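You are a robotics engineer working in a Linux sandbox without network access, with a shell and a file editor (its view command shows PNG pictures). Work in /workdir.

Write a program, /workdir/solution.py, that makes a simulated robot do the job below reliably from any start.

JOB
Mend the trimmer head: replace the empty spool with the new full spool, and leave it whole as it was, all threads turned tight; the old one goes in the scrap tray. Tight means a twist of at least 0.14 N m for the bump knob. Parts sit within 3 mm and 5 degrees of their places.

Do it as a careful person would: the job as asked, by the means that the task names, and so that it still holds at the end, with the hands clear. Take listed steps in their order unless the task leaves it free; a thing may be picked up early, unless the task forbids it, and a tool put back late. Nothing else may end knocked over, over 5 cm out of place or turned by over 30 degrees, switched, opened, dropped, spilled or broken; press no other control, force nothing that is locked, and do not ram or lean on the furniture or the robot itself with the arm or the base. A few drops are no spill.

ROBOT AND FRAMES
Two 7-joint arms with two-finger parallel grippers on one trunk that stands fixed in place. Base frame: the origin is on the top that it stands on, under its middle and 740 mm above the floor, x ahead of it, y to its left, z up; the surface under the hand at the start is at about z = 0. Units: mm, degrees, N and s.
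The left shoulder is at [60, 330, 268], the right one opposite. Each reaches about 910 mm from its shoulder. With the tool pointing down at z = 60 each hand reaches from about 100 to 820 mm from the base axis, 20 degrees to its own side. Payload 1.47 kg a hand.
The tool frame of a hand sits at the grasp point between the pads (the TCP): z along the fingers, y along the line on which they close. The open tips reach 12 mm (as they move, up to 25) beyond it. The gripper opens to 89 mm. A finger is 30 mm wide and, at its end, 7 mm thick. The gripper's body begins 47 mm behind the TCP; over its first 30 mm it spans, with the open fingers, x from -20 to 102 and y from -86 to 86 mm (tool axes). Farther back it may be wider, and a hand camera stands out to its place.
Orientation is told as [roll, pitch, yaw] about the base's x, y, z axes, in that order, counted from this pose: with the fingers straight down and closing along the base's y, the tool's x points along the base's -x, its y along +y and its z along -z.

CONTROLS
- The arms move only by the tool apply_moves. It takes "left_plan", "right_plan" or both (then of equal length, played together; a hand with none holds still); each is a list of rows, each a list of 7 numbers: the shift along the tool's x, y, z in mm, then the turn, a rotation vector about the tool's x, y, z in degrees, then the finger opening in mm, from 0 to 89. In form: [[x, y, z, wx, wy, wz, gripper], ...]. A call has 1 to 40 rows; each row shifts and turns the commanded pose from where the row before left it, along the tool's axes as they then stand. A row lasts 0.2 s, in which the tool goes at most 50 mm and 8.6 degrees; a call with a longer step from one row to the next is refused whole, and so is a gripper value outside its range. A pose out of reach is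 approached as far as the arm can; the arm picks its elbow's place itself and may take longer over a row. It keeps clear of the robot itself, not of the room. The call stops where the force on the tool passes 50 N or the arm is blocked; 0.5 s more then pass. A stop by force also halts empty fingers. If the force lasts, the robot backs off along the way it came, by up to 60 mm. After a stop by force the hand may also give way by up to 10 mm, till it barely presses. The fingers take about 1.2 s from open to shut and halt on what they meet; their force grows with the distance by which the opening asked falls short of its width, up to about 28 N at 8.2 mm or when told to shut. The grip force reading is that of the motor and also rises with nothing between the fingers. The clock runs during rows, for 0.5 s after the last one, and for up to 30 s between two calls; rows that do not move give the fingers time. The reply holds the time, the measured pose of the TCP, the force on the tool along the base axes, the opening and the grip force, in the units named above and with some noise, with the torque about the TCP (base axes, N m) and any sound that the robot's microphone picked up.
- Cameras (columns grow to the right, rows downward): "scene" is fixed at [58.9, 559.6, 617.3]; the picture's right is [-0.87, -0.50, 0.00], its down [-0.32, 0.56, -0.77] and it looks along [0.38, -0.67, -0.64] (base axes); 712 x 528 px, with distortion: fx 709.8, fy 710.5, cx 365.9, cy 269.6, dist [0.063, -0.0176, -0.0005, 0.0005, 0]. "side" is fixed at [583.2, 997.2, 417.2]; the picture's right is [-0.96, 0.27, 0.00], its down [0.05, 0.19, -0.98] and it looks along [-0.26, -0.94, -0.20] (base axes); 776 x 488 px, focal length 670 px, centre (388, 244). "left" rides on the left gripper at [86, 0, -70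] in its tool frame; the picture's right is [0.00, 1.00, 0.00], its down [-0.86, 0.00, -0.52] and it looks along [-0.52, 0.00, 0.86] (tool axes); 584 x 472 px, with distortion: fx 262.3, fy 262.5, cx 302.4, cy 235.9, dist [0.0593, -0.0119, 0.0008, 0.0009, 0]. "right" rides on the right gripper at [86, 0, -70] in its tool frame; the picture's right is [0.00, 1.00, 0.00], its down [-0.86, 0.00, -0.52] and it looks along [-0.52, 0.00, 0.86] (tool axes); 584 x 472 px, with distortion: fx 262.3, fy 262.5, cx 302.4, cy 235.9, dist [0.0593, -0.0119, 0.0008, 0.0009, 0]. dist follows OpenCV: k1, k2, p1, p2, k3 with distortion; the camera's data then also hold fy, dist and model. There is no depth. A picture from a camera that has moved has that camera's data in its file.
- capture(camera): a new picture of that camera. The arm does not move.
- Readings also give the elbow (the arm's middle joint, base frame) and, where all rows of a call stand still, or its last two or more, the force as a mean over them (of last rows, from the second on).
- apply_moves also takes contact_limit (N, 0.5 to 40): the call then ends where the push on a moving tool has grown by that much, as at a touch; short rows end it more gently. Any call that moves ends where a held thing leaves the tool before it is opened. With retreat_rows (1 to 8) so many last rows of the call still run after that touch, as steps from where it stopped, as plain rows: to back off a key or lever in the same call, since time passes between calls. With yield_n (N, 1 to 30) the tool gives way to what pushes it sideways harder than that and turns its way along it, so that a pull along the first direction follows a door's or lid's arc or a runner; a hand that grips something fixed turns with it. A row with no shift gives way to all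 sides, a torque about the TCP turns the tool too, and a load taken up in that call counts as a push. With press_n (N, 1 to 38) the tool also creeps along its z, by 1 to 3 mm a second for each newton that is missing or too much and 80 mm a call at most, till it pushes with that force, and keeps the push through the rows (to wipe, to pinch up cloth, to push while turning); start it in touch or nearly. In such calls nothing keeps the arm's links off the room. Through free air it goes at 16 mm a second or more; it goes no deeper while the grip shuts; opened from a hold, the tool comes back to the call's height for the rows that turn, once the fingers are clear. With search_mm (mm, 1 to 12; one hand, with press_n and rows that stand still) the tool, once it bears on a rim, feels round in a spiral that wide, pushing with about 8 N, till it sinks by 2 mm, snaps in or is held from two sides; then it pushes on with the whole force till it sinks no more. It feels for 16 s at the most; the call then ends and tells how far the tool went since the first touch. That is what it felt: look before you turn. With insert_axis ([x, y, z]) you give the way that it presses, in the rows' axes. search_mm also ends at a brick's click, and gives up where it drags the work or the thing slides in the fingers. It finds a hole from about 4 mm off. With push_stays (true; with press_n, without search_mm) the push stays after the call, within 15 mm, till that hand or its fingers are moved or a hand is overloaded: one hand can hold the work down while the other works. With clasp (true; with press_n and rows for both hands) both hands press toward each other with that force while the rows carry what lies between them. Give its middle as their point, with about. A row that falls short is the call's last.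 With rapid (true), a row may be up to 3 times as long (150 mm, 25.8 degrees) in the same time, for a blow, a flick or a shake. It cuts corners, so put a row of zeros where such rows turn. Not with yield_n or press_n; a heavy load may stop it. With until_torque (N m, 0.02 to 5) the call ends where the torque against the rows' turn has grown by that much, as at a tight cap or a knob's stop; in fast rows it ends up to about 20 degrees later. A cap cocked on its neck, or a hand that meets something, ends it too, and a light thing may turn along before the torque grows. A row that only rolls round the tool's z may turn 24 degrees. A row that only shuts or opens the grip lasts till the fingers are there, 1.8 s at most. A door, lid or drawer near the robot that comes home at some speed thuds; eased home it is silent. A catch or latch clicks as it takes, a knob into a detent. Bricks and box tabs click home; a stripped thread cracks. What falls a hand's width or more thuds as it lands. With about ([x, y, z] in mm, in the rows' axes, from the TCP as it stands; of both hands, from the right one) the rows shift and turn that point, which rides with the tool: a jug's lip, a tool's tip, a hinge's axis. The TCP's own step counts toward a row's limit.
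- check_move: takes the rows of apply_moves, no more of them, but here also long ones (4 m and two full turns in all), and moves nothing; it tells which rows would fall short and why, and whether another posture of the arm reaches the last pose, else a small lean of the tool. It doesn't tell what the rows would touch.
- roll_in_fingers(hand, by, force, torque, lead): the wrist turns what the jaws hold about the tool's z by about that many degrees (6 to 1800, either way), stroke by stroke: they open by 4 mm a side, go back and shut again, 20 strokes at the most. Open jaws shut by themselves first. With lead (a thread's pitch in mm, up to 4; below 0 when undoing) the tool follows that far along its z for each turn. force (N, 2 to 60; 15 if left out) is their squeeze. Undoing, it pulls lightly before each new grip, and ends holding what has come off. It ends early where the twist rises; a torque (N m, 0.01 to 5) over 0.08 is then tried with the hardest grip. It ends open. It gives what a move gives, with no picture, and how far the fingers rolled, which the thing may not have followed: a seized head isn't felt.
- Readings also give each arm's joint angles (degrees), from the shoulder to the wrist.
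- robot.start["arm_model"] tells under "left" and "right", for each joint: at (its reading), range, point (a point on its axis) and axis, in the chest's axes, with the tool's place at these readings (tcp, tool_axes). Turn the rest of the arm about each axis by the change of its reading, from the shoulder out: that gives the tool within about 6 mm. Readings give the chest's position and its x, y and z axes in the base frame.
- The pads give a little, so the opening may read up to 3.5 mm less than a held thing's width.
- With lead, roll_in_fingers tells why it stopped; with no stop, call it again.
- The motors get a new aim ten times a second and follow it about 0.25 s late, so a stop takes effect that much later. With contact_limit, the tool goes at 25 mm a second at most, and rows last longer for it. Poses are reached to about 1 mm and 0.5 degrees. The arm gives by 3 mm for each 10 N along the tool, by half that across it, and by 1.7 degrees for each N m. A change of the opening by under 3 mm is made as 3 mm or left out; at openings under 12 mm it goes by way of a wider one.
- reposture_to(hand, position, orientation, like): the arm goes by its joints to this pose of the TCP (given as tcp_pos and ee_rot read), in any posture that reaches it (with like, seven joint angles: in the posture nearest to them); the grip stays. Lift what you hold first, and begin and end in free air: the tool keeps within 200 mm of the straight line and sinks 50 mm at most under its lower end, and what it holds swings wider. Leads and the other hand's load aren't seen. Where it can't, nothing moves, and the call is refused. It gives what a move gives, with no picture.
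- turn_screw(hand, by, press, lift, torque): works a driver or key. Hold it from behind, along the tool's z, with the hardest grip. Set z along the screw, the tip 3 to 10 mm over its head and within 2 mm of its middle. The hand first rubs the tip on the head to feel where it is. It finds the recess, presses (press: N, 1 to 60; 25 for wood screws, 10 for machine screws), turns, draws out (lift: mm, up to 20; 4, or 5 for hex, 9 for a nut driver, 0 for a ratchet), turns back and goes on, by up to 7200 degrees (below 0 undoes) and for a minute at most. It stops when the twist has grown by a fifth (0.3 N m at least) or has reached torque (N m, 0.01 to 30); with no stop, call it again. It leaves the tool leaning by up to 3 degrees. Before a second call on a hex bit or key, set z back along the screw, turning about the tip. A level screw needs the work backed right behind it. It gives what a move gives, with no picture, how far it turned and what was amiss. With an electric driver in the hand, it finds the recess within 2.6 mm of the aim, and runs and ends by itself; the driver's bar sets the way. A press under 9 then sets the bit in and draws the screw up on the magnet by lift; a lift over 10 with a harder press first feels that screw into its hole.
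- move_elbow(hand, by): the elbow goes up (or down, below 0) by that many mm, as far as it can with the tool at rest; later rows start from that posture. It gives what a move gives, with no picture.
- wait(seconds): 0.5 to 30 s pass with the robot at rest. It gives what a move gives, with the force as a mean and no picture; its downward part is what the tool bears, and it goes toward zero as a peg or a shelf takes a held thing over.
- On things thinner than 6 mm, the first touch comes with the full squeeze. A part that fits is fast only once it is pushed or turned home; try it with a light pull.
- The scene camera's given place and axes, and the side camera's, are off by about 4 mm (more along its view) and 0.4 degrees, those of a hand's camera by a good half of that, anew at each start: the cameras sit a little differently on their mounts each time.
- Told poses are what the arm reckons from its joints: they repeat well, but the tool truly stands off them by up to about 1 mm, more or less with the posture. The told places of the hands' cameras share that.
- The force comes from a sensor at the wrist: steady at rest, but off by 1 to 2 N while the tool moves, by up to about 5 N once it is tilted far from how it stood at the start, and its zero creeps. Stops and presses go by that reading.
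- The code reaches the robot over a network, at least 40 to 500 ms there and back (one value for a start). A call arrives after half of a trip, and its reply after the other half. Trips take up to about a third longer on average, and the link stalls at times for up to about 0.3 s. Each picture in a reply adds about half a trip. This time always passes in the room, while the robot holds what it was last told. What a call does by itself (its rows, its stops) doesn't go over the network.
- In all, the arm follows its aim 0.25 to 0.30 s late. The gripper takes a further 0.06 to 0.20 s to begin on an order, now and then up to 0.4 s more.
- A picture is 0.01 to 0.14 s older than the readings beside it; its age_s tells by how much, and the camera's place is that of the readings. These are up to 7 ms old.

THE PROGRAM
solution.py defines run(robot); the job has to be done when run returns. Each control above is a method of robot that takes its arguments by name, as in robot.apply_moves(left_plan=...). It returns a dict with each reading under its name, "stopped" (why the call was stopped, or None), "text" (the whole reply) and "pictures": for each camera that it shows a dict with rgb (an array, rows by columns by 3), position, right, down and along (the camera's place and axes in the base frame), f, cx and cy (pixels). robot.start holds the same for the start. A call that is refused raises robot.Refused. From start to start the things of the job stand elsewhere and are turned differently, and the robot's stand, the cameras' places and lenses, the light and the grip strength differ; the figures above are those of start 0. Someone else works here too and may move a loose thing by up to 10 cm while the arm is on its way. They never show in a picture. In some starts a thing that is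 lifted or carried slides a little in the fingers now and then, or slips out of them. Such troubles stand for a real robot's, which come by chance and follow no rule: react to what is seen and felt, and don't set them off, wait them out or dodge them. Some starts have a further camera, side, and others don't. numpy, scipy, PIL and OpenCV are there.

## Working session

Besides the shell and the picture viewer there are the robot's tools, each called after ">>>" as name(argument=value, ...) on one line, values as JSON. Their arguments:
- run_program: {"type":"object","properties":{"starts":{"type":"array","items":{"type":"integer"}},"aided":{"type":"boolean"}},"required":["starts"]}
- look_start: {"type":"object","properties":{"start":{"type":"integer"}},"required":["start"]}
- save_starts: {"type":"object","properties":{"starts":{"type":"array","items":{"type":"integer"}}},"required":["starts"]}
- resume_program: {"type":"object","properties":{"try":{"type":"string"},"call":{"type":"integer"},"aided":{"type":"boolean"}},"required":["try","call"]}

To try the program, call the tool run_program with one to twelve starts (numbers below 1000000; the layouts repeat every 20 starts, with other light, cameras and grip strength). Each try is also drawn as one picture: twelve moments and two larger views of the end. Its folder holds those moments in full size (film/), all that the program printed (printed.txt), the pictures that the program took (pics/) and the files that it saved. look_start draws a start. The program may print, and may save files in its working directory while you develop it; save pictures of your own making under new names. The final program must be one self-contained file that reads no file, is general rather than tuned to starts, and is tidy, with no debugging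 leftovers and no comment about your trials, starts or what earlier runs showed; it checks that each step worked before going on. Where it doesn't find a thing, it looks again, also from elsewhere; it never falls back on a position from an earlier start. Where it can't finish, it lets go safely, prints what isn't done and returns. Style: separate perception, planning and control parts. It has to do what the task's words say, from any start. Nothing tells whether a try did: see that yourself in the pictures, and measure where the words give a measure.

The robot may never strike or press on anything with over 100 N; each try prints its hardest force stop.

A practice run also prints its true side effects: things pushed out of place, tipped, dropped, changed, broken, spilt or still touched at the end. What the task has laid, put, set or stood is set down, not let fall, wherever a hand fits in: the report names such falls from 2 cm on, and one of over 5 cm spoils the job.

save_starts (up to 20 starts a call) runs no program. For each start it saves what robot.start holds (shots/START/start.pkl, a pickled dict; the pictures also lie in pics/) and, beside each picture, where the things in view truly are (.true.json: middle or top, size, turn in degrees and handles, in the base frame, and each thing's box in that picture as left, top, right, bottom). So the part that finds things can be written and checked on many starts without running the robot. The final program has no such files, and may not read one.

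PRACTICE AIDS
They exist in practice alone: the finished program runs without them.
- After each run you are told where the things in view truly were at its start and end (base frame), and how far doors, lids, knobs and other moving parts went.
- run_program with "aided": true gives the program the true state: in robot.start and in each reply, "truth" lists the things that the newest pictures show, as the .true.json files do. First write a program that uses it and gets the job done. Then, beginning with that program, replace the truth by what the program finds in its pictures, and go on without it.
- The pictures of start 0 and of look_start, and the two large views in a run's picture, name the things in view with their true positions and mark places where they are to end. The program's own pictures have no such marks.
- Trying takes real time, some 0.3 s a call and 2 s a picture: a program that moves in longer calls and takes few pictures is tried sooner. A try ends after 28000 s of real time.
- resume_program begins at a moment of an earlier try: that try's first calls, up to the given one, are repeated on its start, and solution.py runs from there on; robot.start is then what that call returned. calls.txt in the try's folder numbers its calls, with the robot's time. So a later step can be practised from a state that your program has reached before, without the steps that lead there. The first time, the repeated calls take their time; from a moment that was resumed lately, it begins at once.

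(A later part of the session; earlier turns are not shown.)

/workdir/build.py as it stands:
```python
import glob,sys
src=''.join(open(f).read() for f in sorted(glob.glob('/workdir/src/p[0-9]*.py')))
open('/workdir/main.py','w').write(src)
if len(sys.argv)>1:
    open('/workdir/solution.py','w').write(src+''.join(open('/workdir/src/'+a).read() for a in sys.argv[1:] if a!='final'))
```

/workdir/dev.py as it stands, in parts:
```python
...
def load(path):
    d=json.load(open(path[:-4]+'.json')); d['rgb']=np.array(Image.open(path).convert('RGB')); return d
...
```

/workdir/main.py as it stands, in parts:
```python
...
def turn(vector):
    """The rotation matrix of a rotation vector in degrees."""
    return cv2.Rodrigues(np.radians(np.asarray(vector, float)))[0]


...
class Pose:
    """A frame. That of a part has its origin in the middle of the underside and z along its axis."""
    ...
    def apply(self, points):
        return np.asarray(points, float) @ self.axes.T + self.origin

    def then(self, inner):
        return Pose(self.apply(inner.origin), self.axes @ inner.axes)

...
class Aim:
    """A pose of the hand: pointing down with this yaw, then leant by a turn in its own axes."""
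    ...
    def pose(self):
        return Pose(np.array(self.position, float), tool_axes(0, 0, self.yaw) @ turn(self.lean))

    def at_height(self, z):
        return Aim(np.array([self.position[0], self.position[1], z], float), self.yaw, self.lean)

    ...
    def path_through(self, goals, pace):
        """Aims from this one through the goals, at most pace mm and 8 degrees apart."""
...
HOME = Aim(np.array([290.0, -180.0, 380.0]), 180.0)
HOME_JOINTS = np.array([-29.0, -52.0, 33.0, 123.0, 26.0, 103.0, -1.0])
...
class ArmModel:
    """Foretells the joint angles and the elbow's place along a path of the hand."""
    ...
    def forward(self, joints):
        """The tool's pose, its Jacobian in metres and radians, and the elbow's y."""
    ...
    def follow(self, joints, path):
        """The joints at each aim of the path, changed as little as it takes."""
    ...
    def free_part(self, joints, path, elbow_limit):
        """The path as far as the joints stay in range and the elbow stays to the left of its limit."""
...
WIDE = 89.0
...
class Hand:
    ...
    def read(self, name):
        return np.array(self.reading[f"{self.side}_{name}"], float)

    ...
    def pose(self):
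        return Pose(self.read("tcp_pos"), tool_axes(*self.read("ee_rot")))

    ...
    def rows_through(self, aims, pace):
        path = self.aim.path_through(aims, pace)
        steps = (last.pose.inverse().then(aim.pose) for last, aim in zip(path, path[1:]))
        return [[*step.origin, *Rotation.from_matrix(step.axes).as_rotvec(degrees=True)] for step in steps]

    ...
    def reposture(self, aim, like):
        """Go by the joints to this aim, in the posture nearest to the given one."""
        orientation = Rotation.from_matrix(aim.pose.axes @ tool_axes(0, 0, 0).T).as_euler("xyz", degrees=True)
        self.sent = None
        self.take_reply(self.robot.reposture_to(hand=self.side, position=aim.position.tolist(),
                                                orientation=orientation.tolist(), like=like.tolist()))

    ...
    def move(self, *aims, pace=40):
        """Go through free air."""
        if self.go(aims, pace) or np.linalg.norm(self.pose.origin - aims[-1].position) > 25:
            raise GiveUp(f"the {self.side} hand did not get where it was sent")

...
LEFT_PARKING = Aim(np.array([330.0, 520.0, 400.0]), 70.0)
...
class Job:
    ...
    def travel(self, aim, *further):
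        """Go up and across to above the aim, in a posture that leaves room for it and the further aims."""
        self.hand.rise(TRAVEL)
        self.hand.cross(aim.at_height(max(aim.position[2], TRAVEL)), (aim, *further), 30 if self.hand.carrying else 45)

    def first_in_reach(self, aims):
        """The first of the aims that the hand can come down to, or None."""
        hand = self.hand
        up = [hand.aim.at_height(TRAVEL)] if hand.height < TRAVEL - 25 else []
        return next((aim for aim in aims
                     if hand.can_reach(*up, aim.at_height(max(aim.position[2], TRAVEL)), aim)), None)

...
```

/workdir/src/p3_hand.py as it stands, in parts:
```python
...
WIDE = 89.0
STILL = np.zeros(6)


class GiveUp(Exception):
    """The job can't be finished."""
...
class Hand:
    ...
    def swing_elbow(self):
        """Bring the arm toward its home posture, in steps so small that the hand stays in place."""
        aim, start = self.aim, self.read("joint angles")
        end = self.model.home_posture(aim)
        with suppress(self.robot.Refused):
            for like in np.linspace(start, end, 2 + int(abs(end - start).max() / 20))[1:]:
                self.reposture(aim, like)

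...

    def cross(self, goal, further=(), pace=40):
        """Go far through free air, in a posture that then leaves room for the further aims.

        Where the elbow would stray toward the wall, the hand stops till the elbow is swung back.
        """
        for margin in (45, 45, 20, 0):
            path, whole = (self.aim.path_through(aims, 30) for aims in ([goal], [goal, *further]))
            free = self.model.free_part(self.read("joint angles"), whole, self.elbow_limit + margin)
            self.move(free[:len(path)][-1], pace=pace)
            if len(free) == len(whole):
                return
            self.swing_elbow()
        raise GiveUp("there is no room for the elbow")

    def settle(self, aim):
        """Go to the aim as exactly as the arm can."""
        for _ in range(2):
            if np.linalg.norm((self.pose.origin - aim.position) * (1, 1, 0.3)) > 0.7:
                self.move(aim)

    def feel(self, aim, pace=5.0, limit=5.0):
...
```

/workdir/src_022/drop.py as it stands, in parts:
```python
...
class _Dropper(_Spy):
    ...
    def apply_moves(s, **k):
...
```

View /workdir/runs/028_start103/film.png

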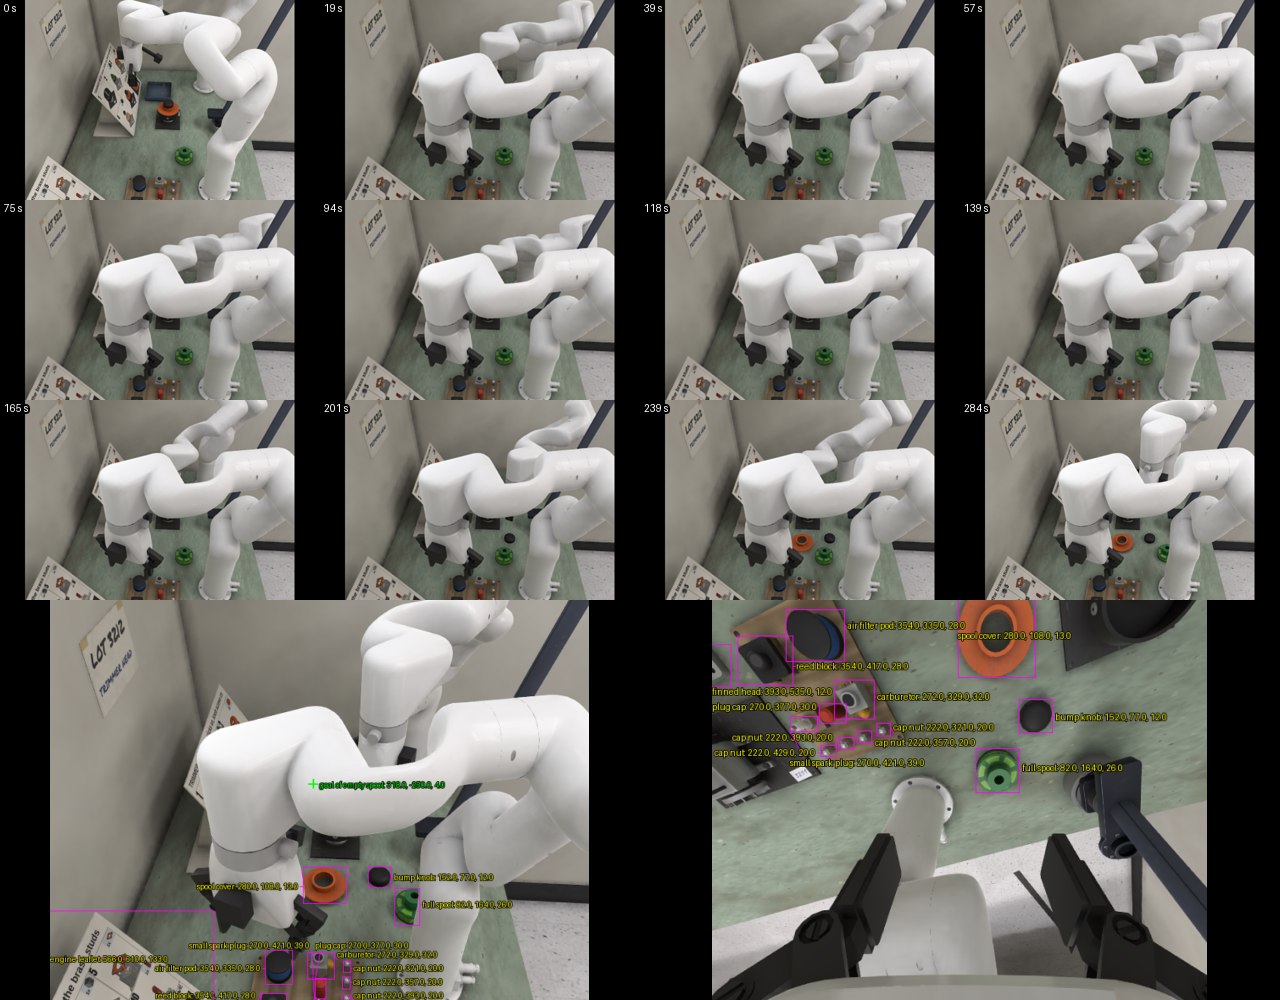

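```bash
cd /workdir; sed -n '150,156p' runs/028_start103/calls.txt | cut -c1-700; cat moved.py; python3 moved.py 2>&1 | tail -40; grep -m3 -E "^1 |^2 " runs/028_start103/log.txt | cut -c1-200; python3 - <<'EOF'
import glob,json
for s in range(20):
    for f in glob.glob(f'/workdir/shots/{s}/**/*scene.true.json',recursive=True)+glob.glob(f'/workdir/shots/{s}/**/*side.true.json',recursive=True):
        T=json.load(open(f)); T=T if isinstance(T,list) else T.get('things',T)
        d={t['name']:t.get('centre') for t in T}
        if 'full spool' in d:
            print(s,d['full spool'][:2],d.get('spool cover',[0,0])[:2]); break
EOF
```

```text
150 275.8 s capture
151 276.4 s check_move
152 276.8 s check_move
153 277.2 s check_move
154 277.6 s check_move
155 277.9 s check_move
156 278.3 s check_move
import sys,glob,pickle,numpy as np
for a in sys.argv[1:]:
  for f in sorted(glob.glob(f'runs/{a}_*/shots.pkl')):
    S=pickle.load(open(f,'rb')); last={}
    for i,s in enumerate(S):
        for k,t in s['truth'].items():
            c=np.array(t['centre']); key=k if k!='cap nut' else None
            if key is None: continue
            if k in last and (c[2]<35 or 'leaflet' in k) and abs(c[2]-last[k][2])<3 and np.linalg.norm(c-last[k])>6: print(f,'pic',i+1,k,last[k],'->',c)
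            last[k]=c
1 apply t3.3 r12 [329.8, 520.6, 399.8] [0.0, -0.1, 69.8] F[-0.2, 0.0, 0.1] Tz0.0 w88.8 ey365  
2 repos t7.5 r0 [289.6, -179.6, 379.8] [-0.1, 0.1, 180.0] F[-0.2, -0.1, 0.2] Tz0.0 w88.8 ey-205  
0 [361.0, 102.0] [308.0, -100.0]
1 [210.0, 136.0] [258.0, -50.0]
2 [169.0, 30.0] [208.0, -150.0]
3 [179.0, 184.0] [258.0, -50.0]
4 [294.0, 171.0] [208.0, -50.0]
5 [353.0, 66.0] [308.0, -100.0]
6 [182.0, 94.0] [258.0, -50.0]
7 [291.0, 81.0] [308.0, -150.0]
8 [293.0, 113.0] [258.0, -50.0]
9 [166.0, 28.0] [308.0, -50.0]
10 [272.0, 94.0] [308.0, -50.0]
11 [207.0, 102.0] [308.0, -100.0]
12 [86.0, 112.0] [258.0, -100.0]
13 [273.0, 77.0] [308.0, -150.0]
14 [174.0, 155.0] [258.0, -50.0]
15 [251.0, 90.0] [208.0, -100.0]
16 [366.0, -6.0] [258.0, -50.0]
17 [301.0, 81.0] [258.0, -50.0]
18 [234.0, 145.0] [258.0, -50.0]
19 [170.0, 58.0] [308.0, -50.0]
```

```bash
cd /workdir; python3 moved.py 0{01,02,03,04,05,06,07,08,09,10,11,12,13,14,15,16,17,18,19,20,21,28} 2>&1 | tail -40; for d in runs/0{23,24,26}_*; do grep -c "STEP" $d/log.txt >/dev/null; n=$(sed -n '/STEP put in the full/,/STEP snap/p' $d/log.txt | grep -c captu); echo -n "$(basename $d):$n "; done; python3 - <<'EOF'
import pickle
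S=pickle.load(open('/workdir/shots/3/start.pkl','rb'))
m=S['arm_model']['left']
for k in m: print(k,m[k])
EOF
```

```text
runs/021_start56/shots.pkl pic 21 spool cover [248. 108.  13.] -> [334. 134.  13.]
runs/028_start103/shots.pkl pic 13 full spool [179. 184.  26.] -> [ 82. 164.  26.]
023_start100:4 023_start101:4 023_start102:0 023_start103:4 023_start104:4 023_start105:6 023_start106:4 023_start107:4 023_start108:4 023_start109:4 023_start110:4 023_start111:4 024_start112:4 024_start113:4 024_start114:6 024_start115:4 024_start116:4 024_start117:6 024_start118:4 024_start119:4 024_start120:4 024_start121:4 024_start122:4 024_start142:0 026_start114:4 026_start123:4 026_start124:4 026_start125:4 026_start126:4 026_start127:4 026_start128:4 026_start134:4 026_start135:6 026_start136:4 026_start142:4 026_start162:4 at [50.69, -19.42, -13.4, 118.3, -4.5, 80.65, -141.26]
range [[-175.0, 175.0], [-116.0, 118.0], [-175.0, 175.0], [-3.0, 181.0], [-175.0, 175.0], [-95.0, 178.0], [-175.0, 175.0]]
point [[60.0, 330.0, 0.0], [60.0, 330.0, 0.0], [-1.7, 405.4, 276.4], [38.2, 375.8, 293.3], [315.3, 161.1, 314.0], [315.3, 161.1, 314.0], [374.7, 113.6, 217.0]]
axis [[0.0, 0.0, -1.0], [0.7737, 0.6335, 0.0], [0.2106, -0.2572, -0.9431], [0.6141, 0.7854, -0.0771], [-0.7695, 0.6176, 0.1623], [0.626, 0.7798, 0.0004], [-0.0004, -0.0003, 1.0]]
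slides [False, False, False, False, False, False, False]
tcp [374.7, 113.6, 67.2]
tool_axes [[-1.0, 0.0003, -0.0004], [0.0003, 1.0, 0.0003], [0.0004, 0.0003, -1.0]]
```

```bash
cd /workdir; cat > src/probe2.py <<'EOF'

def note(*a): pass
def run(robot):
    job = Job(robot); hand = job.hand
    job.left.move(LEFT_PARKING); hand.reposture(HOME, HOME_JOINTS)
    def why(*aims):
        rows = [[*map(float, row), WIDE] for row in hand.rows_through(aims, 150)]
        t = robot.check_move(right_plan=rows)["text"]
        return t
    def code(t):
        if "fall short" not in t: return "+"
        if "other arm" in t: return "a"
        if "itself" in t or "trunk" in t or "body" in t: return "m"
        return "?"
    out = open("log.txt", "w")
    for park in (LEFT_PARKING, Aim(np.array([160.0, 640, 400]), 100.0), Aim(np.array([440.0, 340, 450]), 30.0)):
        job.left.move(park)
        print("park", park.position, job.left.read("joint angles"), job.left.read("elbow"), file=out)
        for y in (130, 170, 210, 250):
            line = []
            for x in (50, 85, 120, 155):
                s = ""
                for yaw in (70, 115, 160, 205, 250):
                    a = Aim(np.array([x, y, 53.0]), yaw)
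                    t = why(a.at_height(180), a); s += code(t)
                    if code(t) in "?m" or (x, y, yaw) == (85, 170, 160): print("   ", x, y, yaw, t[:400], file=open("why.txt", "a"))
                line.append(s)
            print(y, *line, file=out, flush=True)
EOF
python3 build.py probe2.py
```

```text
(no output)
```

>>> run_program(starts=[3], aided=true)

```text
start 3: the program ran to its end; ended at 96 s after 245 calls; force stops 0; side effects: none; picture: runs/029_start3/film.png
truly, at the start (base frame, mm): full spool middle [179.0, 184.0, 26.0], turned 63.0 degrees; spool cover middle [258.0, -50.0, 81.0], turned -90.0 degrees; bump knob middle [258.0, -50.0, 108.0], turned -90.0 degrees; scrap top [318.0, -250.0, 4.0], turned -90.0 degrees; trimmer head leaflet middle [516.0, -128.0, 133.0], turned -88.0 degrees; scrap tray middle [318.0, -250.0, 16.0], turned -90.0 degrees; air filter pod middle [354.0, 335.0, 28.0], turned -90.0 degrees; carburetor middle [272.0, 329.0, 32.0], turned -90.0 degrees; cap nut middle [222.0, 321.0, 20.0], turned -90.0 degrees; plug cap middle [270.0, 377.0, 30.0], turned -90.0 degrees; cap nut middle [222.0, 357.0, 20.0], turned -90.0 degrees; reed block middle [354.0, 417.0, 28.0], turned -90.0 degrees; small spark plug middle [270.0, 421.0, 39.0], turned -90.0 degrees; cap nut middle [222.0, 393.0, 20.0], turned -90.0 degrees
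truly, at the end (base frame, mm): full spool middle [179.0, 184.0, 26.0], turned 63.0 degrees; spool cover middle [258.0, -50.0, 81.0], turned -90.0 degrees; bump knob middle [258.0, -50.0, 108.0], turned -90.0 degrees; scrap top [318.0, -250.0, 4.0], turned -90.0 degrees; trimmer head leaflet middle [516.0, -128.0, 133.0], turned -88.0 degrees; scrap tray middle [318.0, -250.0, 16.0], turned -90.0 degrees; air filter pod middle [354.0, 335.0, 28.0], turned -90.0 degrees; reed block middle [354.0, 417.0, 28.0], turned -90.0 degrees; carburetor middle [272.0, 329.0, 32.0], turned -90.0 degrees
```

```bash
cd /workdir; d=$(ls -d runs/* | tail -1); cat $d/log.txt; cut -c1-420 $d/why.txt | head -8
```

```text
park [330. 520. 400.] [  19.5  -36.1  -35.1  112.8  -19.8   97.5 -123. ] [-60.2 404.1 530. ]
130 m++am +++a+ +++++ +++++
170 aaaaa aaaam a++am +++++
210 aaaaa aaaam aaamm a+++a
250 aaaaa aaaam aaamm aaaaa
park [160. 640. 400.] [   1.5  -47.   -41.5  112.2  -30.1  104.3 -117.6] [-127.1  370.1  497. ]
130 m+aaa +++a+ +++a+ +++++
170 aaaaa aaaam aaaam a+++m
210 aaaam aaaam aaamm a+mam
250 aaaam aaamm aaamm aaaam
park [440. 340. 450.] [  35.2  -16.6  -28.3   94.6   -8.2  100.2 -143.6] [ 42.  373.1 561.9]
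130 m++++ +++++ +++++ +++++
170 maaaa m++a+ +++++ +++++
210 aaaaa aaaam aaama +++a+
250 aaaaa aaaam aaaam aaaaa
    50 130 70 right hand would fall short: row 15 (row 15: the arm would meet the robot's body; short by 53.0 mm and 0.0 degrees; another posture of the arm reaches the last pose)
    50 130 250 right hand would fall short: row 9 (row 9: the arm would meet the robot's body; short by 21.0 mm and 3.0 degrees; another posture of the arm reaches the last pose)
    85 170 160 right hand would fall short: row 4, 5 (row 4: the arm would meet the other arm; short by 9.0 mm and 0.0 degrees; another posture of the arm reaches the last pose)
    85 170 250 right hand would fall short: row 9, 10 (row 9: the arm would meet the robot's body; short by 17.0 mm and 3.0 degrees; another posture of the arm reaches the last pose)
    120 170 250 right hand would fall short: row 9 (row 9: the arm would meet the robot's body; short by 12.0 mm and 2.0 degrees; another posture of the arm reaches the last pose)
    85 210 250 right hand would fall short: row 8, 9, 10 (row 8: the arm would meet the robot's body; short by 26.0 mm and 4.0 degrees; no clear posture reaches the last pose from here; it does with the tool turned by [14.0, 6.0, 0.0] degrees about the base axes)
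    120 210 205 right hand would fall short: row 4, 5 (row 4: the arm would meet the robot's body; short by 47.0 mm and 2.0 degrees; no clear posture reaches the last pose from here; it does with the tool turned by [14.0, 6.0, 0.0] degrees about the base axes)
    120 210 250 right hand would fall short: row 8, 9, 10 (row 8: the arm would meet the robot's body; short by 8.0 mm and 1.0 degrees; another posture of the arm reaches the last pose)
```

```bash
cd /workdir; cat > src/probe2.py <<'EOF'

def note(*a): pass
def run(robot):
    job = Job(robot); hand = job.hand; left = job.left
    left.move(LEFT_PARKING); hand.reposture(HOME, HOME_JOINTS)
    hand.elbow_limit = -330
    job.travel(Aim(np.array([190.0, 120, 180]), 160.0))
    out = open("log.txt", "w")
    for j1 in (45, 70, 95):
        for _ in range(8):
            q = left.read("joint angles")
            if abs(q[0] - j1) < 4: break
            d = float(np.clip(j1 - q[0], -20, 20))
            left.reposture(LEFT_PARKING, q + np.array([1.5 * d, 0, -d, 0, 0, 0, 0]))
        print("park", left.read("joint angles"), left.read("elbow"), left.pose.origin, file=out)
        for y in (110, 140, 170, 200, 230):
            line = []
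            for x in (20, 50, 85, 120, 155):
                s = ""
                for leans in ((0,), (20, -20)):
                    n = 0
                    for yaw in (70, 115, 160, 205):
                        for lean in leans:
                            n += job.first_in_reach([Aim(np.array([x, y, 53.0]), yaw, (0, lean, 0))]) is not None
                    s += str(n)
                    if n > 1: s = s.ljust(2, "-"); break
                line.append(s)
            print(y, *line, file=out, flush=True)
EOF
python3 build.py probe2.py
```

```text
(no output)
```

>>> run_program(starts=[3], aided=true)

```text
start 3: the program crashed; ended at 11 s after 3 calls; force stops 0; side effects: none; picture: runs/030_start3/film.png
truly, at the start (base frame, mm): full spool middle [179.0, 184.0, 26.0], turned 63.0 degrees; spool cover middle [258.0, -50.0, 81.0], turned -90.0 degrees; bump knob middle [258.0, -50.0, 108.0], turned -90.0 degrees; scrap top [318.0, -250.0, 4.0], turned -90.0 degrees; trimmer head leaflet middle [516.0, -128.0, 133.0], turned -88.0 degrees; scrap tray middle [318.0, -250.0, 16.0], turned -90.0 degrees; air filter pod middle [354.0, 335.0, 28.0], turned -90.0 degrees; carburetor middle [272.0, 329.0, 32.0], turned -90.0 degrees; cap nut middle [222.0, 321.0, 20.0], turned -90.0 degrees; plug cap middle [270.0, 377.0, 30.0], turned -90.0 degrees; cap nut middle [222.0, 357.0, 20.0], turned -90.0 degrees; reed block middle [354.0, 417.0, 28.0], turned -90.0 degrees; small spark plug middle [270.0, 421.0, 39.0], turned -90.0 degrees; cap nut middle [222.0, 393.0, 20.0], turned -90.0 degrees
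truly, at the end (base frame, mm): full spool middle [179.0, 184.0, 26.0], turned 63.0 degrees; spool cover middle [258.0, -50.0, 81.0], turned -90.0 degrees; bump knob middle [258.0, -50.0, 108.0], turned -90.0 degrees; scrap top [318.0, -250.0, 4.0], turned -90.0 degrees; trimmer head leaflet middle [516.0, -128.0, 133.0], turned -88.0 degrees; scrap tray middle [318.0, -250.0, 16.0], turned -90.0 degrees; small spark plug middle [270.0, 421.0, 39.0], turned -90.0 degrees; reed block middle [354.0, 417.0, 28.0], turned -90.0 degrees; finned head middle [393.0, 535.0, 12.0], turned 0.0 degrees; plug cap middle [270.0, 377.0, 30.0], turned -90.0 degrees; engine leaflet middle [567.0, 610.0, 133.0], turned -90.0 degrees; cap nut middle [222.0, 429.0, 20.0], turned -90.0 degrees; cap nut middle [222.0, 393.0, 20.0], turned -90.0 degrees; air filter pod middle [354.0, 335.0, 28.0], turned -90.0 degrees; carburetor middle [272.0, 329.0, 32.0], turned -90.0 degrees; cap nut middle [222.0, 357.0, 20.0], turned -90.0 degrees
Traceback (most recent call last):
  File "solution.py", line 1359, in run
    job.travel(Aim(np.array([190.0, 120, 180]), 160.0))
    ~~~~~~~~~~^^^^^^^^^^^^^^^^^^^^^^^^^^^^^^^^^^^^^^^^^
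  File "solution.py", line 939, in travel
    self.hand.cross(aim.at_height(max(aim.position[2], TRAVEL)), (aim, *further), 30 if self.hand.carrying else 45)
    ~~~~~~~~~~~~~~~^^^^^^^^^^^^^^^^^^^^^^^^^^^^^^^^^^^^^^^^^^^^^^^^^^^^^^^^^^^^^^^^^^^^^^^^^^^^^^^^^^^^^^^^^^^^^^^^
  File "solution.py", line 865, in cross
    self.move(free[:len(path)][-1], pace=pace)
    ~~~~~~~~~^^^^^^^^^^^^^^^^^^^^^^^^^^^^^^^^^
  File "solution.py", line 854, in move
    if self.go(aims, pace) or np.linalg.norm(self.pose.origin - aims[-1].position) > 25:
       ~~~~~~~^^^^^^^^^^^^
  File "solution.py", line 845, in go
    stop = self.run(self.rows_through(aims, pace), **options)
  File "solution.py", line 810, in run
    stop = self.take_reply(self.robot.apply_moves(**{f"{self.side}_plan": plan[first:first + 40]}, **options))
  File "solution.py", line 799, in take_reply
    raise GiveUp(f"the {self.side} arm met something")
<run_path>.GiveUp: the right arm met something
```

```bash
cd /workdir; d=$(ls -d runs/* | tail -1); cat $d/log.txt
```

```text
cat: runs/030_start3/log.txt: No such file or directory
```

View /workdir/runs/030_start3/film.png

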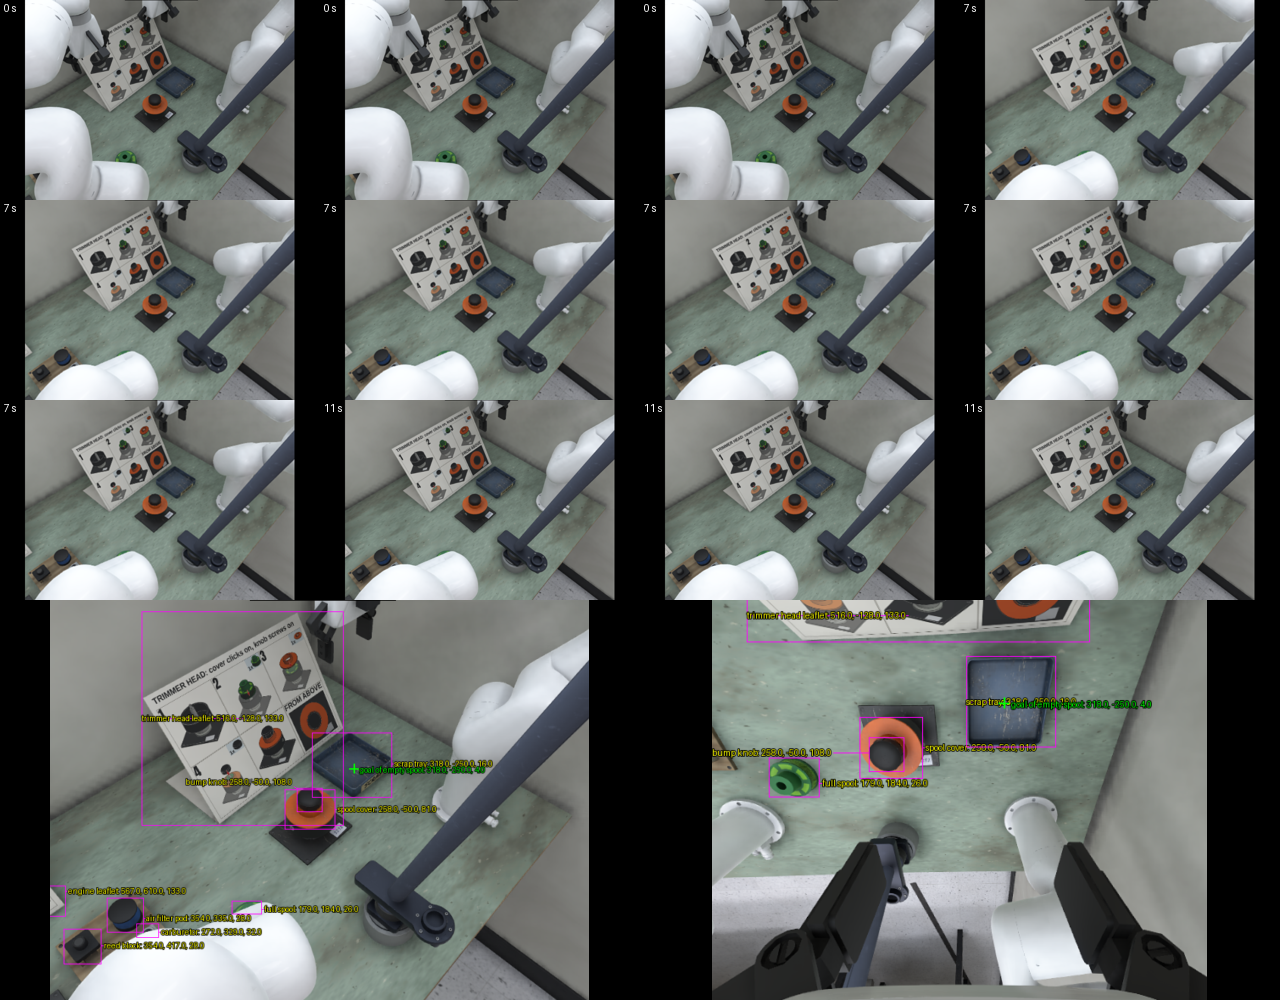

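```bash
cd /workdir; cat runs/030_start3/calls.txt; cat runs/030_start3/printed.txt | tail -3; sed -n 1,10p runs/028_start103/log.txt | cut -c1-200
```

```text
1 3.0 s apply_moves
2 7.2 s reposture_to
3 10.7 s apply_moves
  File "solution.py", line 799, in take_reply
    raise GiveUp(f"the {self.side} arm met something")
<run_path>.GiveUp: the right arm met something
# STEP find the things
1 apply t3.3 r12 [329.8, 520.6, 399.8] [0.0, -0.1, 69.8] F[-0.2, 0.0, 0.1] Tz0.0 w88.8 ey365  
2 repos t7.5 r0 [289.6, -179.6, 379.8] [-0.1, 0.1, 180.0] F[-0.2, -0.1, 0.2] Tz0.0 w88.8 ey-205  
3 check every row is in reach
4 apply t9.0 r1 [290.9, -180.9, 379.6] [-0.2, 0.1, -179.9] F[-0.3, -0.1, 0.1] Tz0.0 w88.8 ey-205  
5 captu pic1 bump[258, -50, 108]t0y-90 spool[258, -50, 81]t0y-90 full[179, 184, 26]t0y63 scrap[318, -250, 16]t0y-90
6 check every row is in reach
7 apply t11.9 r5 [320.8, 20.3, 359.5] [0.2, -0.1, -180.0] F[0.1, -0.3, 0.1] Tz0.0 w88.8 ey-176  
8 captu pic2 bump[258, -50, 108]t0y-90 spool[258, -50, 81]t0y-90 full[179, 184, 26]t0y63
# STEP measure the head
```

```bash
cd /workdir; cat > src/probe3.py <<'EOF'

def note(*a): pass
def run(robot):
    job = Job(robot); hand = job.hand; left = job.left
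    left.move(LEFT_PARKING); hand.reposture(HOME, HOME_JOINTS)
    print(hand.read("joint angles"), hand.read("elbow"))
    a = Aim(np.array([190.0, 120, 180]), 160.0)
    rows = [[*map(float, row), WIDE] for row in hand.rows_through([a], 45)]
    print(np.round(rows[:2], 1), len(rows))
    print(robot.check_move(right_plan=rows)["text"])
    r = robot.apply_moves(right_plan=rows)
    print("\n".join(l for l in r["text"].splitlines() if not l.startswith("left")))
EOF
python3 build.py probe3.py
```

```text
(no output)
```

>>> run_program(starts=[3], aided=true)

```text
start 3: the program ran to its end; ended at 11 s after 4 calls; force stops 0; side effects: none; picture: runs/031_start3/film.png
truly, at the start (base frame, mm): full spool middle [179.0, 184.0, 26.0], turned 63.0 degrees; spool cover middle [258.0, -50.0, 81.0], turned -90.0 degrees; bump knob middle [258.0, -50.0, 108.0], turned -90.0 degrees; scrap top [318.0, -250.0, 4.0], turned -90.0 degrees; trimmer head leaflet middle [516.0, -128.0, 133.0], turned -88.0 degrees; scrap tray middle [318.0, -250.0, 16.0], turned -90.0 degrees; air filter pod middle [354.0, 335.0, 28.0], turned -90.0 degrees; carburetor middle [272.0, 329.0, 32.0], turned -90.0 degrees; cap nut middle [222.0, 321.0, 20.0], turned -90.0 degrees; plug cap middle [270.0, 377.0, 30.0], turned -90.0 degrees; cap nut middle [222.0, 357.0, 20.0], turned -90.0 degrees; reed block middle [354.0, 417.0, 28.0], turned -90.0 degrees; small spark plug middle [270.0, 421.0, 39.0], turned -90.0 degrees; cap nut middle [222.0, 393.0, 20.0], turned -90.0 degrees
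truly, at the end (base frame, mm): full spool middle [179.0, 184.0, 26.0], turned 63.0 degrees; spool cover middle [258.0, -50.0, 81.0], turned -90.0 degrees; bump knob middle [258.0, -50.0, 108.0], turned -90.0 degrees; scrap top [318.0, -250.0, 4.0], turned -90.0 degrees; trimmer head leaflet middle [516.0, -128.0, 133.0], turned -88.0 degrees; scrap tray middle [318.0, -250.0, 16.0], turned -90.0 degrees; small spark plug middle [270.0, 421.0, 39.0], turned -90.0 degrees; reed block middle [354.0, 417.0, 28.0], turned -90.0 degrees; finned head middle [393.0, 535.0, 12.0], turned 0.0 degrees; plug cap middle [270.0, 377.0, 30.0], turned -90.0 degrees; engine leaflet middle [567.0, 610.0, 133.0], turned -90.0 degrees; cap nut middle [222.0, 429.0, 20.0], turned -90.0 degrees; cap nut middle [222.0, 393.0, 20.0], turned -90.0 degrees; air filter pod middle [354.0, 335.0, 28.0], turned -90.0 degrees; carburetor middle [272.0, 329.0, 32.0], turned -90.0 degrees; cap nut middle [222.0, 357.0, 20.0], turned -90.0 degrees
[-28.1 -51.8  32.6 123.1  25.6 102.5  -0.5] [-106.  -208.9  484.1]
[[-11.2 -33.3  22.2  -0.   -0.    2.2  89. ]
 [-12.5 -32.9  22.2  -0.   -0.    2.2  89. ]] 9
every row is in reach
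clock: 10.5
right_tcp_pos: [292.1, -181.8, 380.7]
right_ee_rot: [0.2, 0.3, 179.2]
right_force: [-0.2, -0.1, -0.1]
right_ft_torque: [0.01, -0.03, 0.0]
right_width: 88.8
right_grip_force: 0.0
right_joint angles: [19.1, -38.6, 8.6, 124.8, 5.0, 93.3, 26.9]
right_elbow: [-77.0, -369.0, 529.1]
right joints allow a turn about the tool's z of: [230.0, -300.0]
the right forearm leant on something, up to 95 N
chest position: [0.1, 0.1, 267.9]
chest axes: [[1.0, 0.0, 0.0], [0.0, 1.0, 0.0], [0.0, 0.0, 1.0]]
hardest press of base, trunk or arm so far: 84 N
stops so far: 1
stopped in row 1 (right hand): the arm was blocked (forearm on something outside); the commanded pose is now the measured one
```

```bash
cd /workdir; cat > src/probe3.py <<'EOF'

def note(*a): pass
def skeleton(m, joints):
    link = Pose(np.zeros(3), np.eye(3)); points = []
    for point, axis, angle in zip(m.points, m.axes, joints - m.zero):
        points.append(link.apply(point)); rotation = turn(axis * angle)
        link = link.then(Pose(point - rotation @ point, rotation))
    return np.array(points)
def mast(m, q):
    P = skeleton(m, q); t = np.linspace(0, 1, 21)[:, None]
    return min(np.linalg.norm((a + t * (b - a))[:, :2], axis=1).min() for a, b in zip(P[2:], P[3:]))
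def run(robot):
    job = Job(robot); hand = job.hand; left = job.left; m = hand.model
    left.move(LEFT_PARKING)
    for goal, n in (((190, 120, 180), 1), ((190, 120, 180), 3), ((150, 160, 180), 2), ((100, 110, 180), 2)):
        hand.reposture(HOME, HOME_JOINTS)
        path = hand.aim.path_through([Aim(np.array(goal, float), 160.0)], 45)
        print("goal", goal, n)
        for i in range(n, len(path) + n - 1, n):
            aim = path[min(i, len(path) - 1)]
            q = m.follow(hand.read("joint angles"), hand.aim.path_through([aim], 30))[-1]
            rows = [[*map(float, row), WIDE] for row in hand.rows_through([aim], 46)]
            hand.reading = robot.apply_moves(right_plan=rows); hand.sent = None
            print(np.round(hand.pose.origin), "model", np.round(q[:4]), round(mast(m, q)), "real", np.round(hand.read("joint angles")[:4]), hand.read("elbow"), round(mast(m, hand.read("joint angles"))), hand.reading["stopped"] or "")
        hand.move(Aim(np.array([300.0, 0, 330]), 170.0))
EOF
python3 build.py probe3.py
```

```text
(no output)
```

>>> run_program(starts=[7], aided=true)

```text
start 7: the program ran to its end; ended at 49 s after 31 calls; force stops 0; side effects: none; picture: runs/032_start7/film.png
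truly, at the start (base frame, mm): full spool middle [291.0, 81.0, 26.0], turned 169.0 degrees; spool cover middle [308.0, -150.0, 81.0], turned -90.0 degrees; bump knob middle [308.0, -150.0, 108.0], turned -90.0 degrees; scrap top [368.0, -350.0, 4.0], turned -90.0 degrees; trimmer head leaflet middle [609.0, -234.0, 133.0], turned -95.0 degrees; scrap tray middle [368.0, -350.0, 16.0], turned -90.0 degrees; air filter pod middle [404.0, 235.0, 28.0], turned -90.0 degrees; carburetor middle [322.0, 229.0, 32.0], turned -90.0 degrees
truly, at the end (base frame, mm): full spool middle [291.0, 81.0, 26.0], turned 169.0 degrees; spool cover middle [308.0, -150.0, 81.0], turned -90.0 degrees; bump knob middle [308.0, -150.0, 108.0], turned -90.0 degrees; scrap top [368.0, -350.0, 4.0], turned -90.0 degrees; carburetor middle [322.0, 229.0, 32.0], turned -90.0 degrees; cap nut middle [272.0, 221.0, 20.0], turned -90.0 degrees; air filter pod middle [404.0, 235.0, 28.0], turned -90.0 degrees; cap nut middle [272.0, 257.0, 20.0], turned -90.0 degrees; plug cap middle [320.0, 277.0, 30.0], turned -90.0 degrees; small spark plug middle [320.0, 321.0, 39.0], turned -90.0 degrees; finned head middle [443.0, 435.0, 12.0], turned 0.0 degrees; engine leaflet middle [617.0, 510.0, 133.0], turned -90.0 degrees; cap nut middle [272.0, 293.0, 20.0], turned -90.0 degrees; reed block middle [404.0, 317.0, 28.0], turned -90.0 degrees; cap nut middle [272.0, 329.0, 20.0], turned -90.0 degrees
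goal (190, 120, 180) 1
[ 278. -146.  358.] model [-28. -55.  37. 126.] 180 real [-27. -55.  37. 126.] [-118.1 -204.2  471.1] 181 
[ 268. -114.  336.] model [-26. -58.  41. 127.] 163 real [-27. -58.  41. 127.] [-126.8 -197.1  457.1] 162 
[256. -79. 313.] model [-26. -60.  46. 128.] 142 real [-26. -60.  47. 128.] [-135.2 -192.9  447. ] 142 
[245. -46. 292.] model [-26. -62.  51. 128.] 122 real [-26. -62.  51. 128.] [-140.9 -187.1  434.9] 122 
[235. -14. 270.] model [-26. -64.  57. 127.] 100 real [-26. -63.  57. 127.] [-144.2 -182.2  427.1] 101 
[223.  21. 247.] model [-27. -64.  62. 126.] 80 real [-27. -65.  62. 126.] [-146.  -173.1  413.9] 79 
[212.  54. 224.] model [-28. -66.  67. 123.] 58 real [-27. -65.  68. 124.] [-145.1 -170.2  411.9] 59 
[201.  87. 203.] model [-29. -66.  73. 120.] 39 real [-27. -58.  75. 121.] [-133.9 -175.1  432.9] 49 
[190. 120. 180.] model [-30. -60.  81. 117.] 29 real [-28. -51.  84. 118.] [-114.2 -178.1  456.1] 42 
goal (190, 120, 180) 3
[257. -81. 313.] model [-26. -60.  46. 128.] 142 real [-26. -60.  46. 128.] [-136.1 -191.2  444.1] 141 
[223.  21. 248.] model [-27. -65.  62. 126.] 79 real [-27. -65.  62. 126.] [-145.9 -174.   415. ] 80 
[191. 120. 180.] model [-32. -69.  77. 116.] 19 real [-28. -51.  84. 118.] [-113.  -176.9  455.9] 41 
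goal (150, 160, 180) 2
[ 262. -112.  340.] model [-26. -58.  41. 127.] 162 real [-26. -58.  41. 127.] [-130.  -197.9  454.9] 161 
[234. -43. 300.] model [-25. -63.  50. 128.] 119 real [-25. -63.  50. 127.] [-144.9 -188.8  431.1] 120 
[206.  24. 260.] model [-25. -66.  60. 125.] 73 real [-25. -67.  60. 125.] [-154.8 -180.2  408. ] 73 
[178.  92. 220.] model [-28. -69.  69. 119.] 28 real [-24. -60.  72. 119.] [-142.1 -183.2  430.1] 39 
[150. 160. 180.] model [-30. -63.  83. 110.] 5 real [-29. -47.  91. 112.] [-101.8 -181.1  468. ] 19 
goal (100, 110, 180) 2
[ 247. -115.  335.] model [-25. -61.  40. 129.] 161 real [-25. -61.  40. 129.] [-142. -199.  444.] 160 
[206. -51. 291.] model [-22. -69.  48. 131.] 115 real [-21. -69.  48. 131.] [-167.9 -198.1  407.2] 115 
[163.  14. 248.] model [-19. -74.  57. 130.] 64 real [-20. -74.  58. 130.] [-183.  -197.1  377. ] 64 
[121.  78. 203.] model [-19. -78.  67. 125.] 10 real [-12. -62.  71. 126.] [-173.1 -227.9  423.2] 25 
[100. 110. 180.] model [-15. -63.  77. 122.] 5 real [-10. -48.  80. 124.] [-137.9 -240.9  471. ] 12
```

```bash
cd /workdir; python3 - <<'EOF'
p='src/p3_hand.py'
s=open(p).read()
old=s[s.index("    def cross(self"):s.index("    def settle(self")]
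new='''    def cross(self, goal, further=(), pace=40):
        """Go far through free air, in a posture that then leaves room for the further aims.

        It goes in short legs, since the arm may throw its elbow out at the start of a long one.
        Where the elbow would stray toward the wall, the hand stops till the elbow is swung back.
        """
        margins = [45, 45, 20, 0]
        for _ in range(20):
            path, whole = (self.aim.path_through(aims, 30) for aims in ([goal], [goal, *further]))
            free = self.model.free_part(self.read("joint angles"), whole, self.elbow_limit + margins[0])
            leg = free[:min(len(path), LEG_STEPS + 1)]
            self.move(leg[-1], pace=pace)
            if len(leg) == len(path) and len(free) == len(whole):
                return
            if len(leg) in (len(path), len(free)):
                self.swing_elbow()
                margins = margins[1:] or margins
        raise GiveUp("there is no room for the elbow")

'''
s=s.replace(old,new).replace("STILL = np.zeros(6)\n","STILL = np.zeros(6)\nLEG_STEPS = 5\n")
open(p,'w').write(s)
EOF
python3 build.py probe2.py
```

```text
(no output)
```

>>> run_program(starts=[3], aided=true)

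```text
start 3: the program ran to its end; ended at 203 s after 495 calls; force stops 0; side effects: none; picture: runs/033_start3/film.png
truly, at the start (base frame, mm): full spool middle [179.0, 184.0, 26.0], turned 63.0 degrees; spool cover middle [258.0, -50.0, 81.0], turned -90.0 degrees; bump knob middle [258.0, -50.0, 108.0], turned -90.0 degrees; scrap top [318.0, -250.0, 4.0], turned -90.0 degrees; trimmer head leaflet middle [516.0, -128.0, 133.0], turned -88.0 degrees; scrap tray middle [318.0, -250.0, 16.0], turned -90.0 degrees; air filter pod middle [354.0, 335.0, 28.0], turned -90.0 degrees; carburetor middle [272.0, 329.0, 32.0], turned -90.0 degrees; cap nut middle [222.0, 321.0, 20.0], turned -90.0 degrees; plug cap middle [270.0, 377.0, 30.0], turned -90.0 degrees; cap nut middle [222.0, 357.0, 20.0], turned -90.0 degrees; reed block middle [354.0, 417.0, 28.0], turned -90.0 degrees; small spark plug middle [270.0, 421.0, 39.0], turned -90.0 degrees; cap nut middle [222.0, 393.0, 20.0], turned -90.0 degrees
truly, at the end (base frame, mm): full spool middle [179.0, 184.0, 26.0], turned 63.0 degrees; spool cover middle [258.0, -50.0, 81.0], turned -90.0 degrees; bump knob middle [258.0, -50.0, 108.0], turned -90.0 degrees; scrap top [318.0, -250.0, 4.0], turned -90.0 degrees; cap nut middle [222.0, 321.0, 20.0], turned -90.0 degrees; carburetor middle [272.0, 329.0, 32.0], turned -90.0 degrees; cap nut middle [222.0, 357.0, 20.0], turned -90.0 degrees; plug cap middle [270.0, 377.0, 30.0], turned -90.0 degrees; air filter pod middle [354.0, 335.0, 28.0], turned -90.0 degrees; cap nut middle [222.0, 393.0, 20.0], turned -90.0 degrees; small spark plug middle [270.0, 421.0, 39.0], turned -90.0 degrees; cap nut middle [222.0, 429.0, 20.0],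 turned -90.0 degrees; reed block middle [354.0, 417.0, 28.0], turned -90.0 degrees; finned head middle [393.0, 535.0, 12.0], turned 0.0 degrees; engine leaflet middle [567.0, 610.0, 133.0], turned -90.0 degrees; trimmer head leaflet middle [516.0, -128.0, 133.0], turned -88.0 degrees
```

```bash
cd /workdir; d=$(ls -d runs/* | tail -1); cat $d/log.txt
```

```text
park [  42.   -48.1  -42.9  111.2  -31.7  105.5 -109.1] [-59.  485.  492.1] [330.2 520.  400.4]
110 3- 3- 4- 4- 4-
140 2- 2- 4- 4- 4-
170 02 02 2- 4- 4-
200 00 01 02 3- 4-
230 00 00 00 01 2-
park [ 61.2 -62.4 -42.8 109.1 -42.8 117.6 -95.3] [-24.8 558.8 438. ] [329.5 520.1 399.7]
110 3- 3- 4- 4- 4-
140 3- 3- 4- 4- 4-
170 12 2- 3- 4- 4-
200 01 01 2- 3- 4-
230 00 00 01 01 2-
park [ 63.3 -64.  -42.4 108.8 -43.9 119.2 -93.7] [-19.1 566.  431. ] [329.5 520.1 399.7]
110 3- 3- 4- 4- 4-
140 3- 3- 4- 4- 4-
170 12 2- 3- 4- 4-
200 01 01 2- 3- 4-
230 00 00 01 01 2-
```

```bash
cd /workdir; python3 build.py; cat > t24.py <<'EOF'
import pickle,numpy as np,sys
from main import *
def skeleton(m, joints):
    link = Pose(np.zeros(3), np.eye(3)); points = []
    for point, axis, angle in zip(m.points, m.axes, joints - m.zero):
        points.append(link.apply(point)); rotation = turn(axis * angle)
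        link = link.then(Pose(point - rotation @ point, rotation))
    return np.array(points)
S=pickle.load(open('shots/3/start.pkl','rb')); m=ArmModel(S,'left')
q0=np.array(S['left_joint angles'])
a0=Aim(np.array(S['left_tcp_pos']),0.0)
for P in ((330,520,400),(400,480,420),(390,490,450),(380,540,450)):
    park=Aim(np.array(P,float),70.0)
    q=m.follow(q0,a0.path_through([park],30))[-1]
    print(P,np.round(q))
    for k in range(200):
        J=m.forward(q)[1]; n=np.linalg.svd(J)[2][-1]; n*=np.sign(n[0])
        q=m.follow(q+n*1.5,[park])[-1]
        if k%10==9: print('   ',np.round(q),np.round(skeleton(m,q)[3]))
        if q[0]>62: break
for s in range(20):
    S=pickle.load(open(f'shots/{s}/start.pkl','rb')); print(s,S['left_tcp_pos'],S['left_joint angles'],np.round(S['pictures']['scene']['position']))
EOF
python3 t24.py
```

```text
(330, 520, 400) [  20.  -36.  -35.  113.  -20.   98. -122.]
    [  31.  -41.  -40.  112.  -25.  101. -116.] [-63. 442. 515.]
    [  40.  -47.  -43.  111.  -31.  105. -110.] [-60. 479. 496.]
    [  50.  -54.  -44.  111.  -36.  110. -104.] [-50. 516. 472.]
    [ 58. -60. -43. 109. -41. 116. -97.] [-32. 550. 446.]
(400, 480, 420) [  24.  -24.  -35.  103.  -13.   96. -120.]
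    [  35.  -27.  -42.  103.  -18.   98. -116.] [ -1. 416. 546.]
    [  46.  -32.  -47.  102.  -23.  100. -110.] [  0. 447. 535.]
    [  56.  -38.  -50.  101.  -29.  104. -104.] [  6. 481. 519.]
(390, 490, 450) [  25.  -23.  -36.   97.  -13.  101. -122.]
    [  36.  -26.  -42.   96.  -18.  103. -118.] [  4. 415. 548.]
    [  47.  -31.  -47.   96.  -23.  105. -112.] [  4. 445. 537.]
    [  57.  -37.  -49.   95.  -29.  109. -106.] [ 10. 478. 521.]
(380, 540, 450) [  24.  -21.  -43.   94.  -14.  101. -129.]
    [  35.  -25.  -48.   94.  -19.  103. -125.] [  6. 416. 548.]
    [  46.  -31.  -52.   93.  -25.  106. -119.] [  4. 447. 536.]
    [  55.  -38.  -53.   92.  -31.  110. -113.] [  6. 480. 519.]
0 [462.0, 29.8, 390.4] [22.1, 6.6, 16.1, 82.6, -1.9, 91.1, -141.9] [ 59. 560. 617.]
1 [317.1, 43.4, 404.3] [40.1, -16.3, 6.5, 104.5, 1.8, 91.7, -133.7] [-338.  346.  646.]
2 [462.1, -24.8, 356.4] [33.4, 12.6, 9.5, 80.4, -2.1, 87.2, -137.2] [-179.  153.  873.]
3 [374.7, 113.6, 335.2] [50.7, -19.4, -13.4, 118.3, -4.5, 80.7, -141.3] [-200.  385.  846.]
4 [384.1, 77.3, 305.3] [46.7, -13.3, -7.8, 118.1, -1.9, 75.2, -140.4] [ 480. 1066. 1281.]
5 [462.7, -3.3, 308.5] [32.6, 8.7, 7.7, 93.3, -1.2, 78.1, -139.5] [-37. 814. 806.]
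6 [380.8, 89.9, 385.2] [47.6, -14.4, -9.0, 105.9, -2.2, 88.1, -141.0] [-108.  353.  828.]
7 [462.2, -12.0, 362.6] [33.4, 10.9, 8.1, 81.5, -1.5, 87.6, -138.6] [ 11. 256. 866.]
8 [385.6, 68.0, 299.6] [46.3, -11.9, -6.8, 117.7, -1.5, 74.1, -139.9] [-179.  360.  768.]
9 [461.7, 33.9, 344.4] [31.2, 4.1, 5.5, 93.0, -0.4, 82.9, -143.3] [-179.  273.  826.]
10 [317.0, 49.0, 401.9] [41.8, -17.2, 4.6, 105.9, 1.4, 91.2, -133.8] [ 373.  719. 1023.]
11 [318.5, 34.7, 404.4] [39.6, -14.9, 7.6, 103.2, 1.9, 91.5, -133.0] [608. 224. 882.]
12 [462.2, 30.7, 360.1] [26.4, 5.0, 11.0, 89.4, -1.0, 85.5, -142.6] [-348.  362.  738.]
13 [391.4, -5.9, 388.9] [38.8, 0.1, 6.6, 90.4, 0.0, 89.6, -134.6] [613. 405. 721.]
14 [386.5, 59.9, 300.0] [33.4, -10.8, 5.6, 116.5, 1.1, 74.2, -141.4] [-197.  341.  844.]
15 [461.6, 30.2, 381.0] [22.4, 6.0, 15.5, 84.9, -1.6, 89.4, -142.2] [-141.  299.  775.]
16 [386.6, 63.3, 309.5] [36.8, -11.2, 2.2, 115.4, 0.4, 75.8, -141.1] [348. 549. 686.]
17 [379.3, 97.9, 399.6] [47.9, -14.8, -9.8, 103.9, -2.5, 90.7, -141.6] [-43. 325. 858.]
18 [386.0, 66.3, 297.4] [35.9, -11.5, 2.8, 117.8, 0.6, 73.7, -141.5] [291. 647. 616.]
19 [318.9, 30.4, 404.3] [39.4, -14.3, 8.1, 102.7, 2.0, 91.4, -132.7] [-134.  326.  827.]
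```

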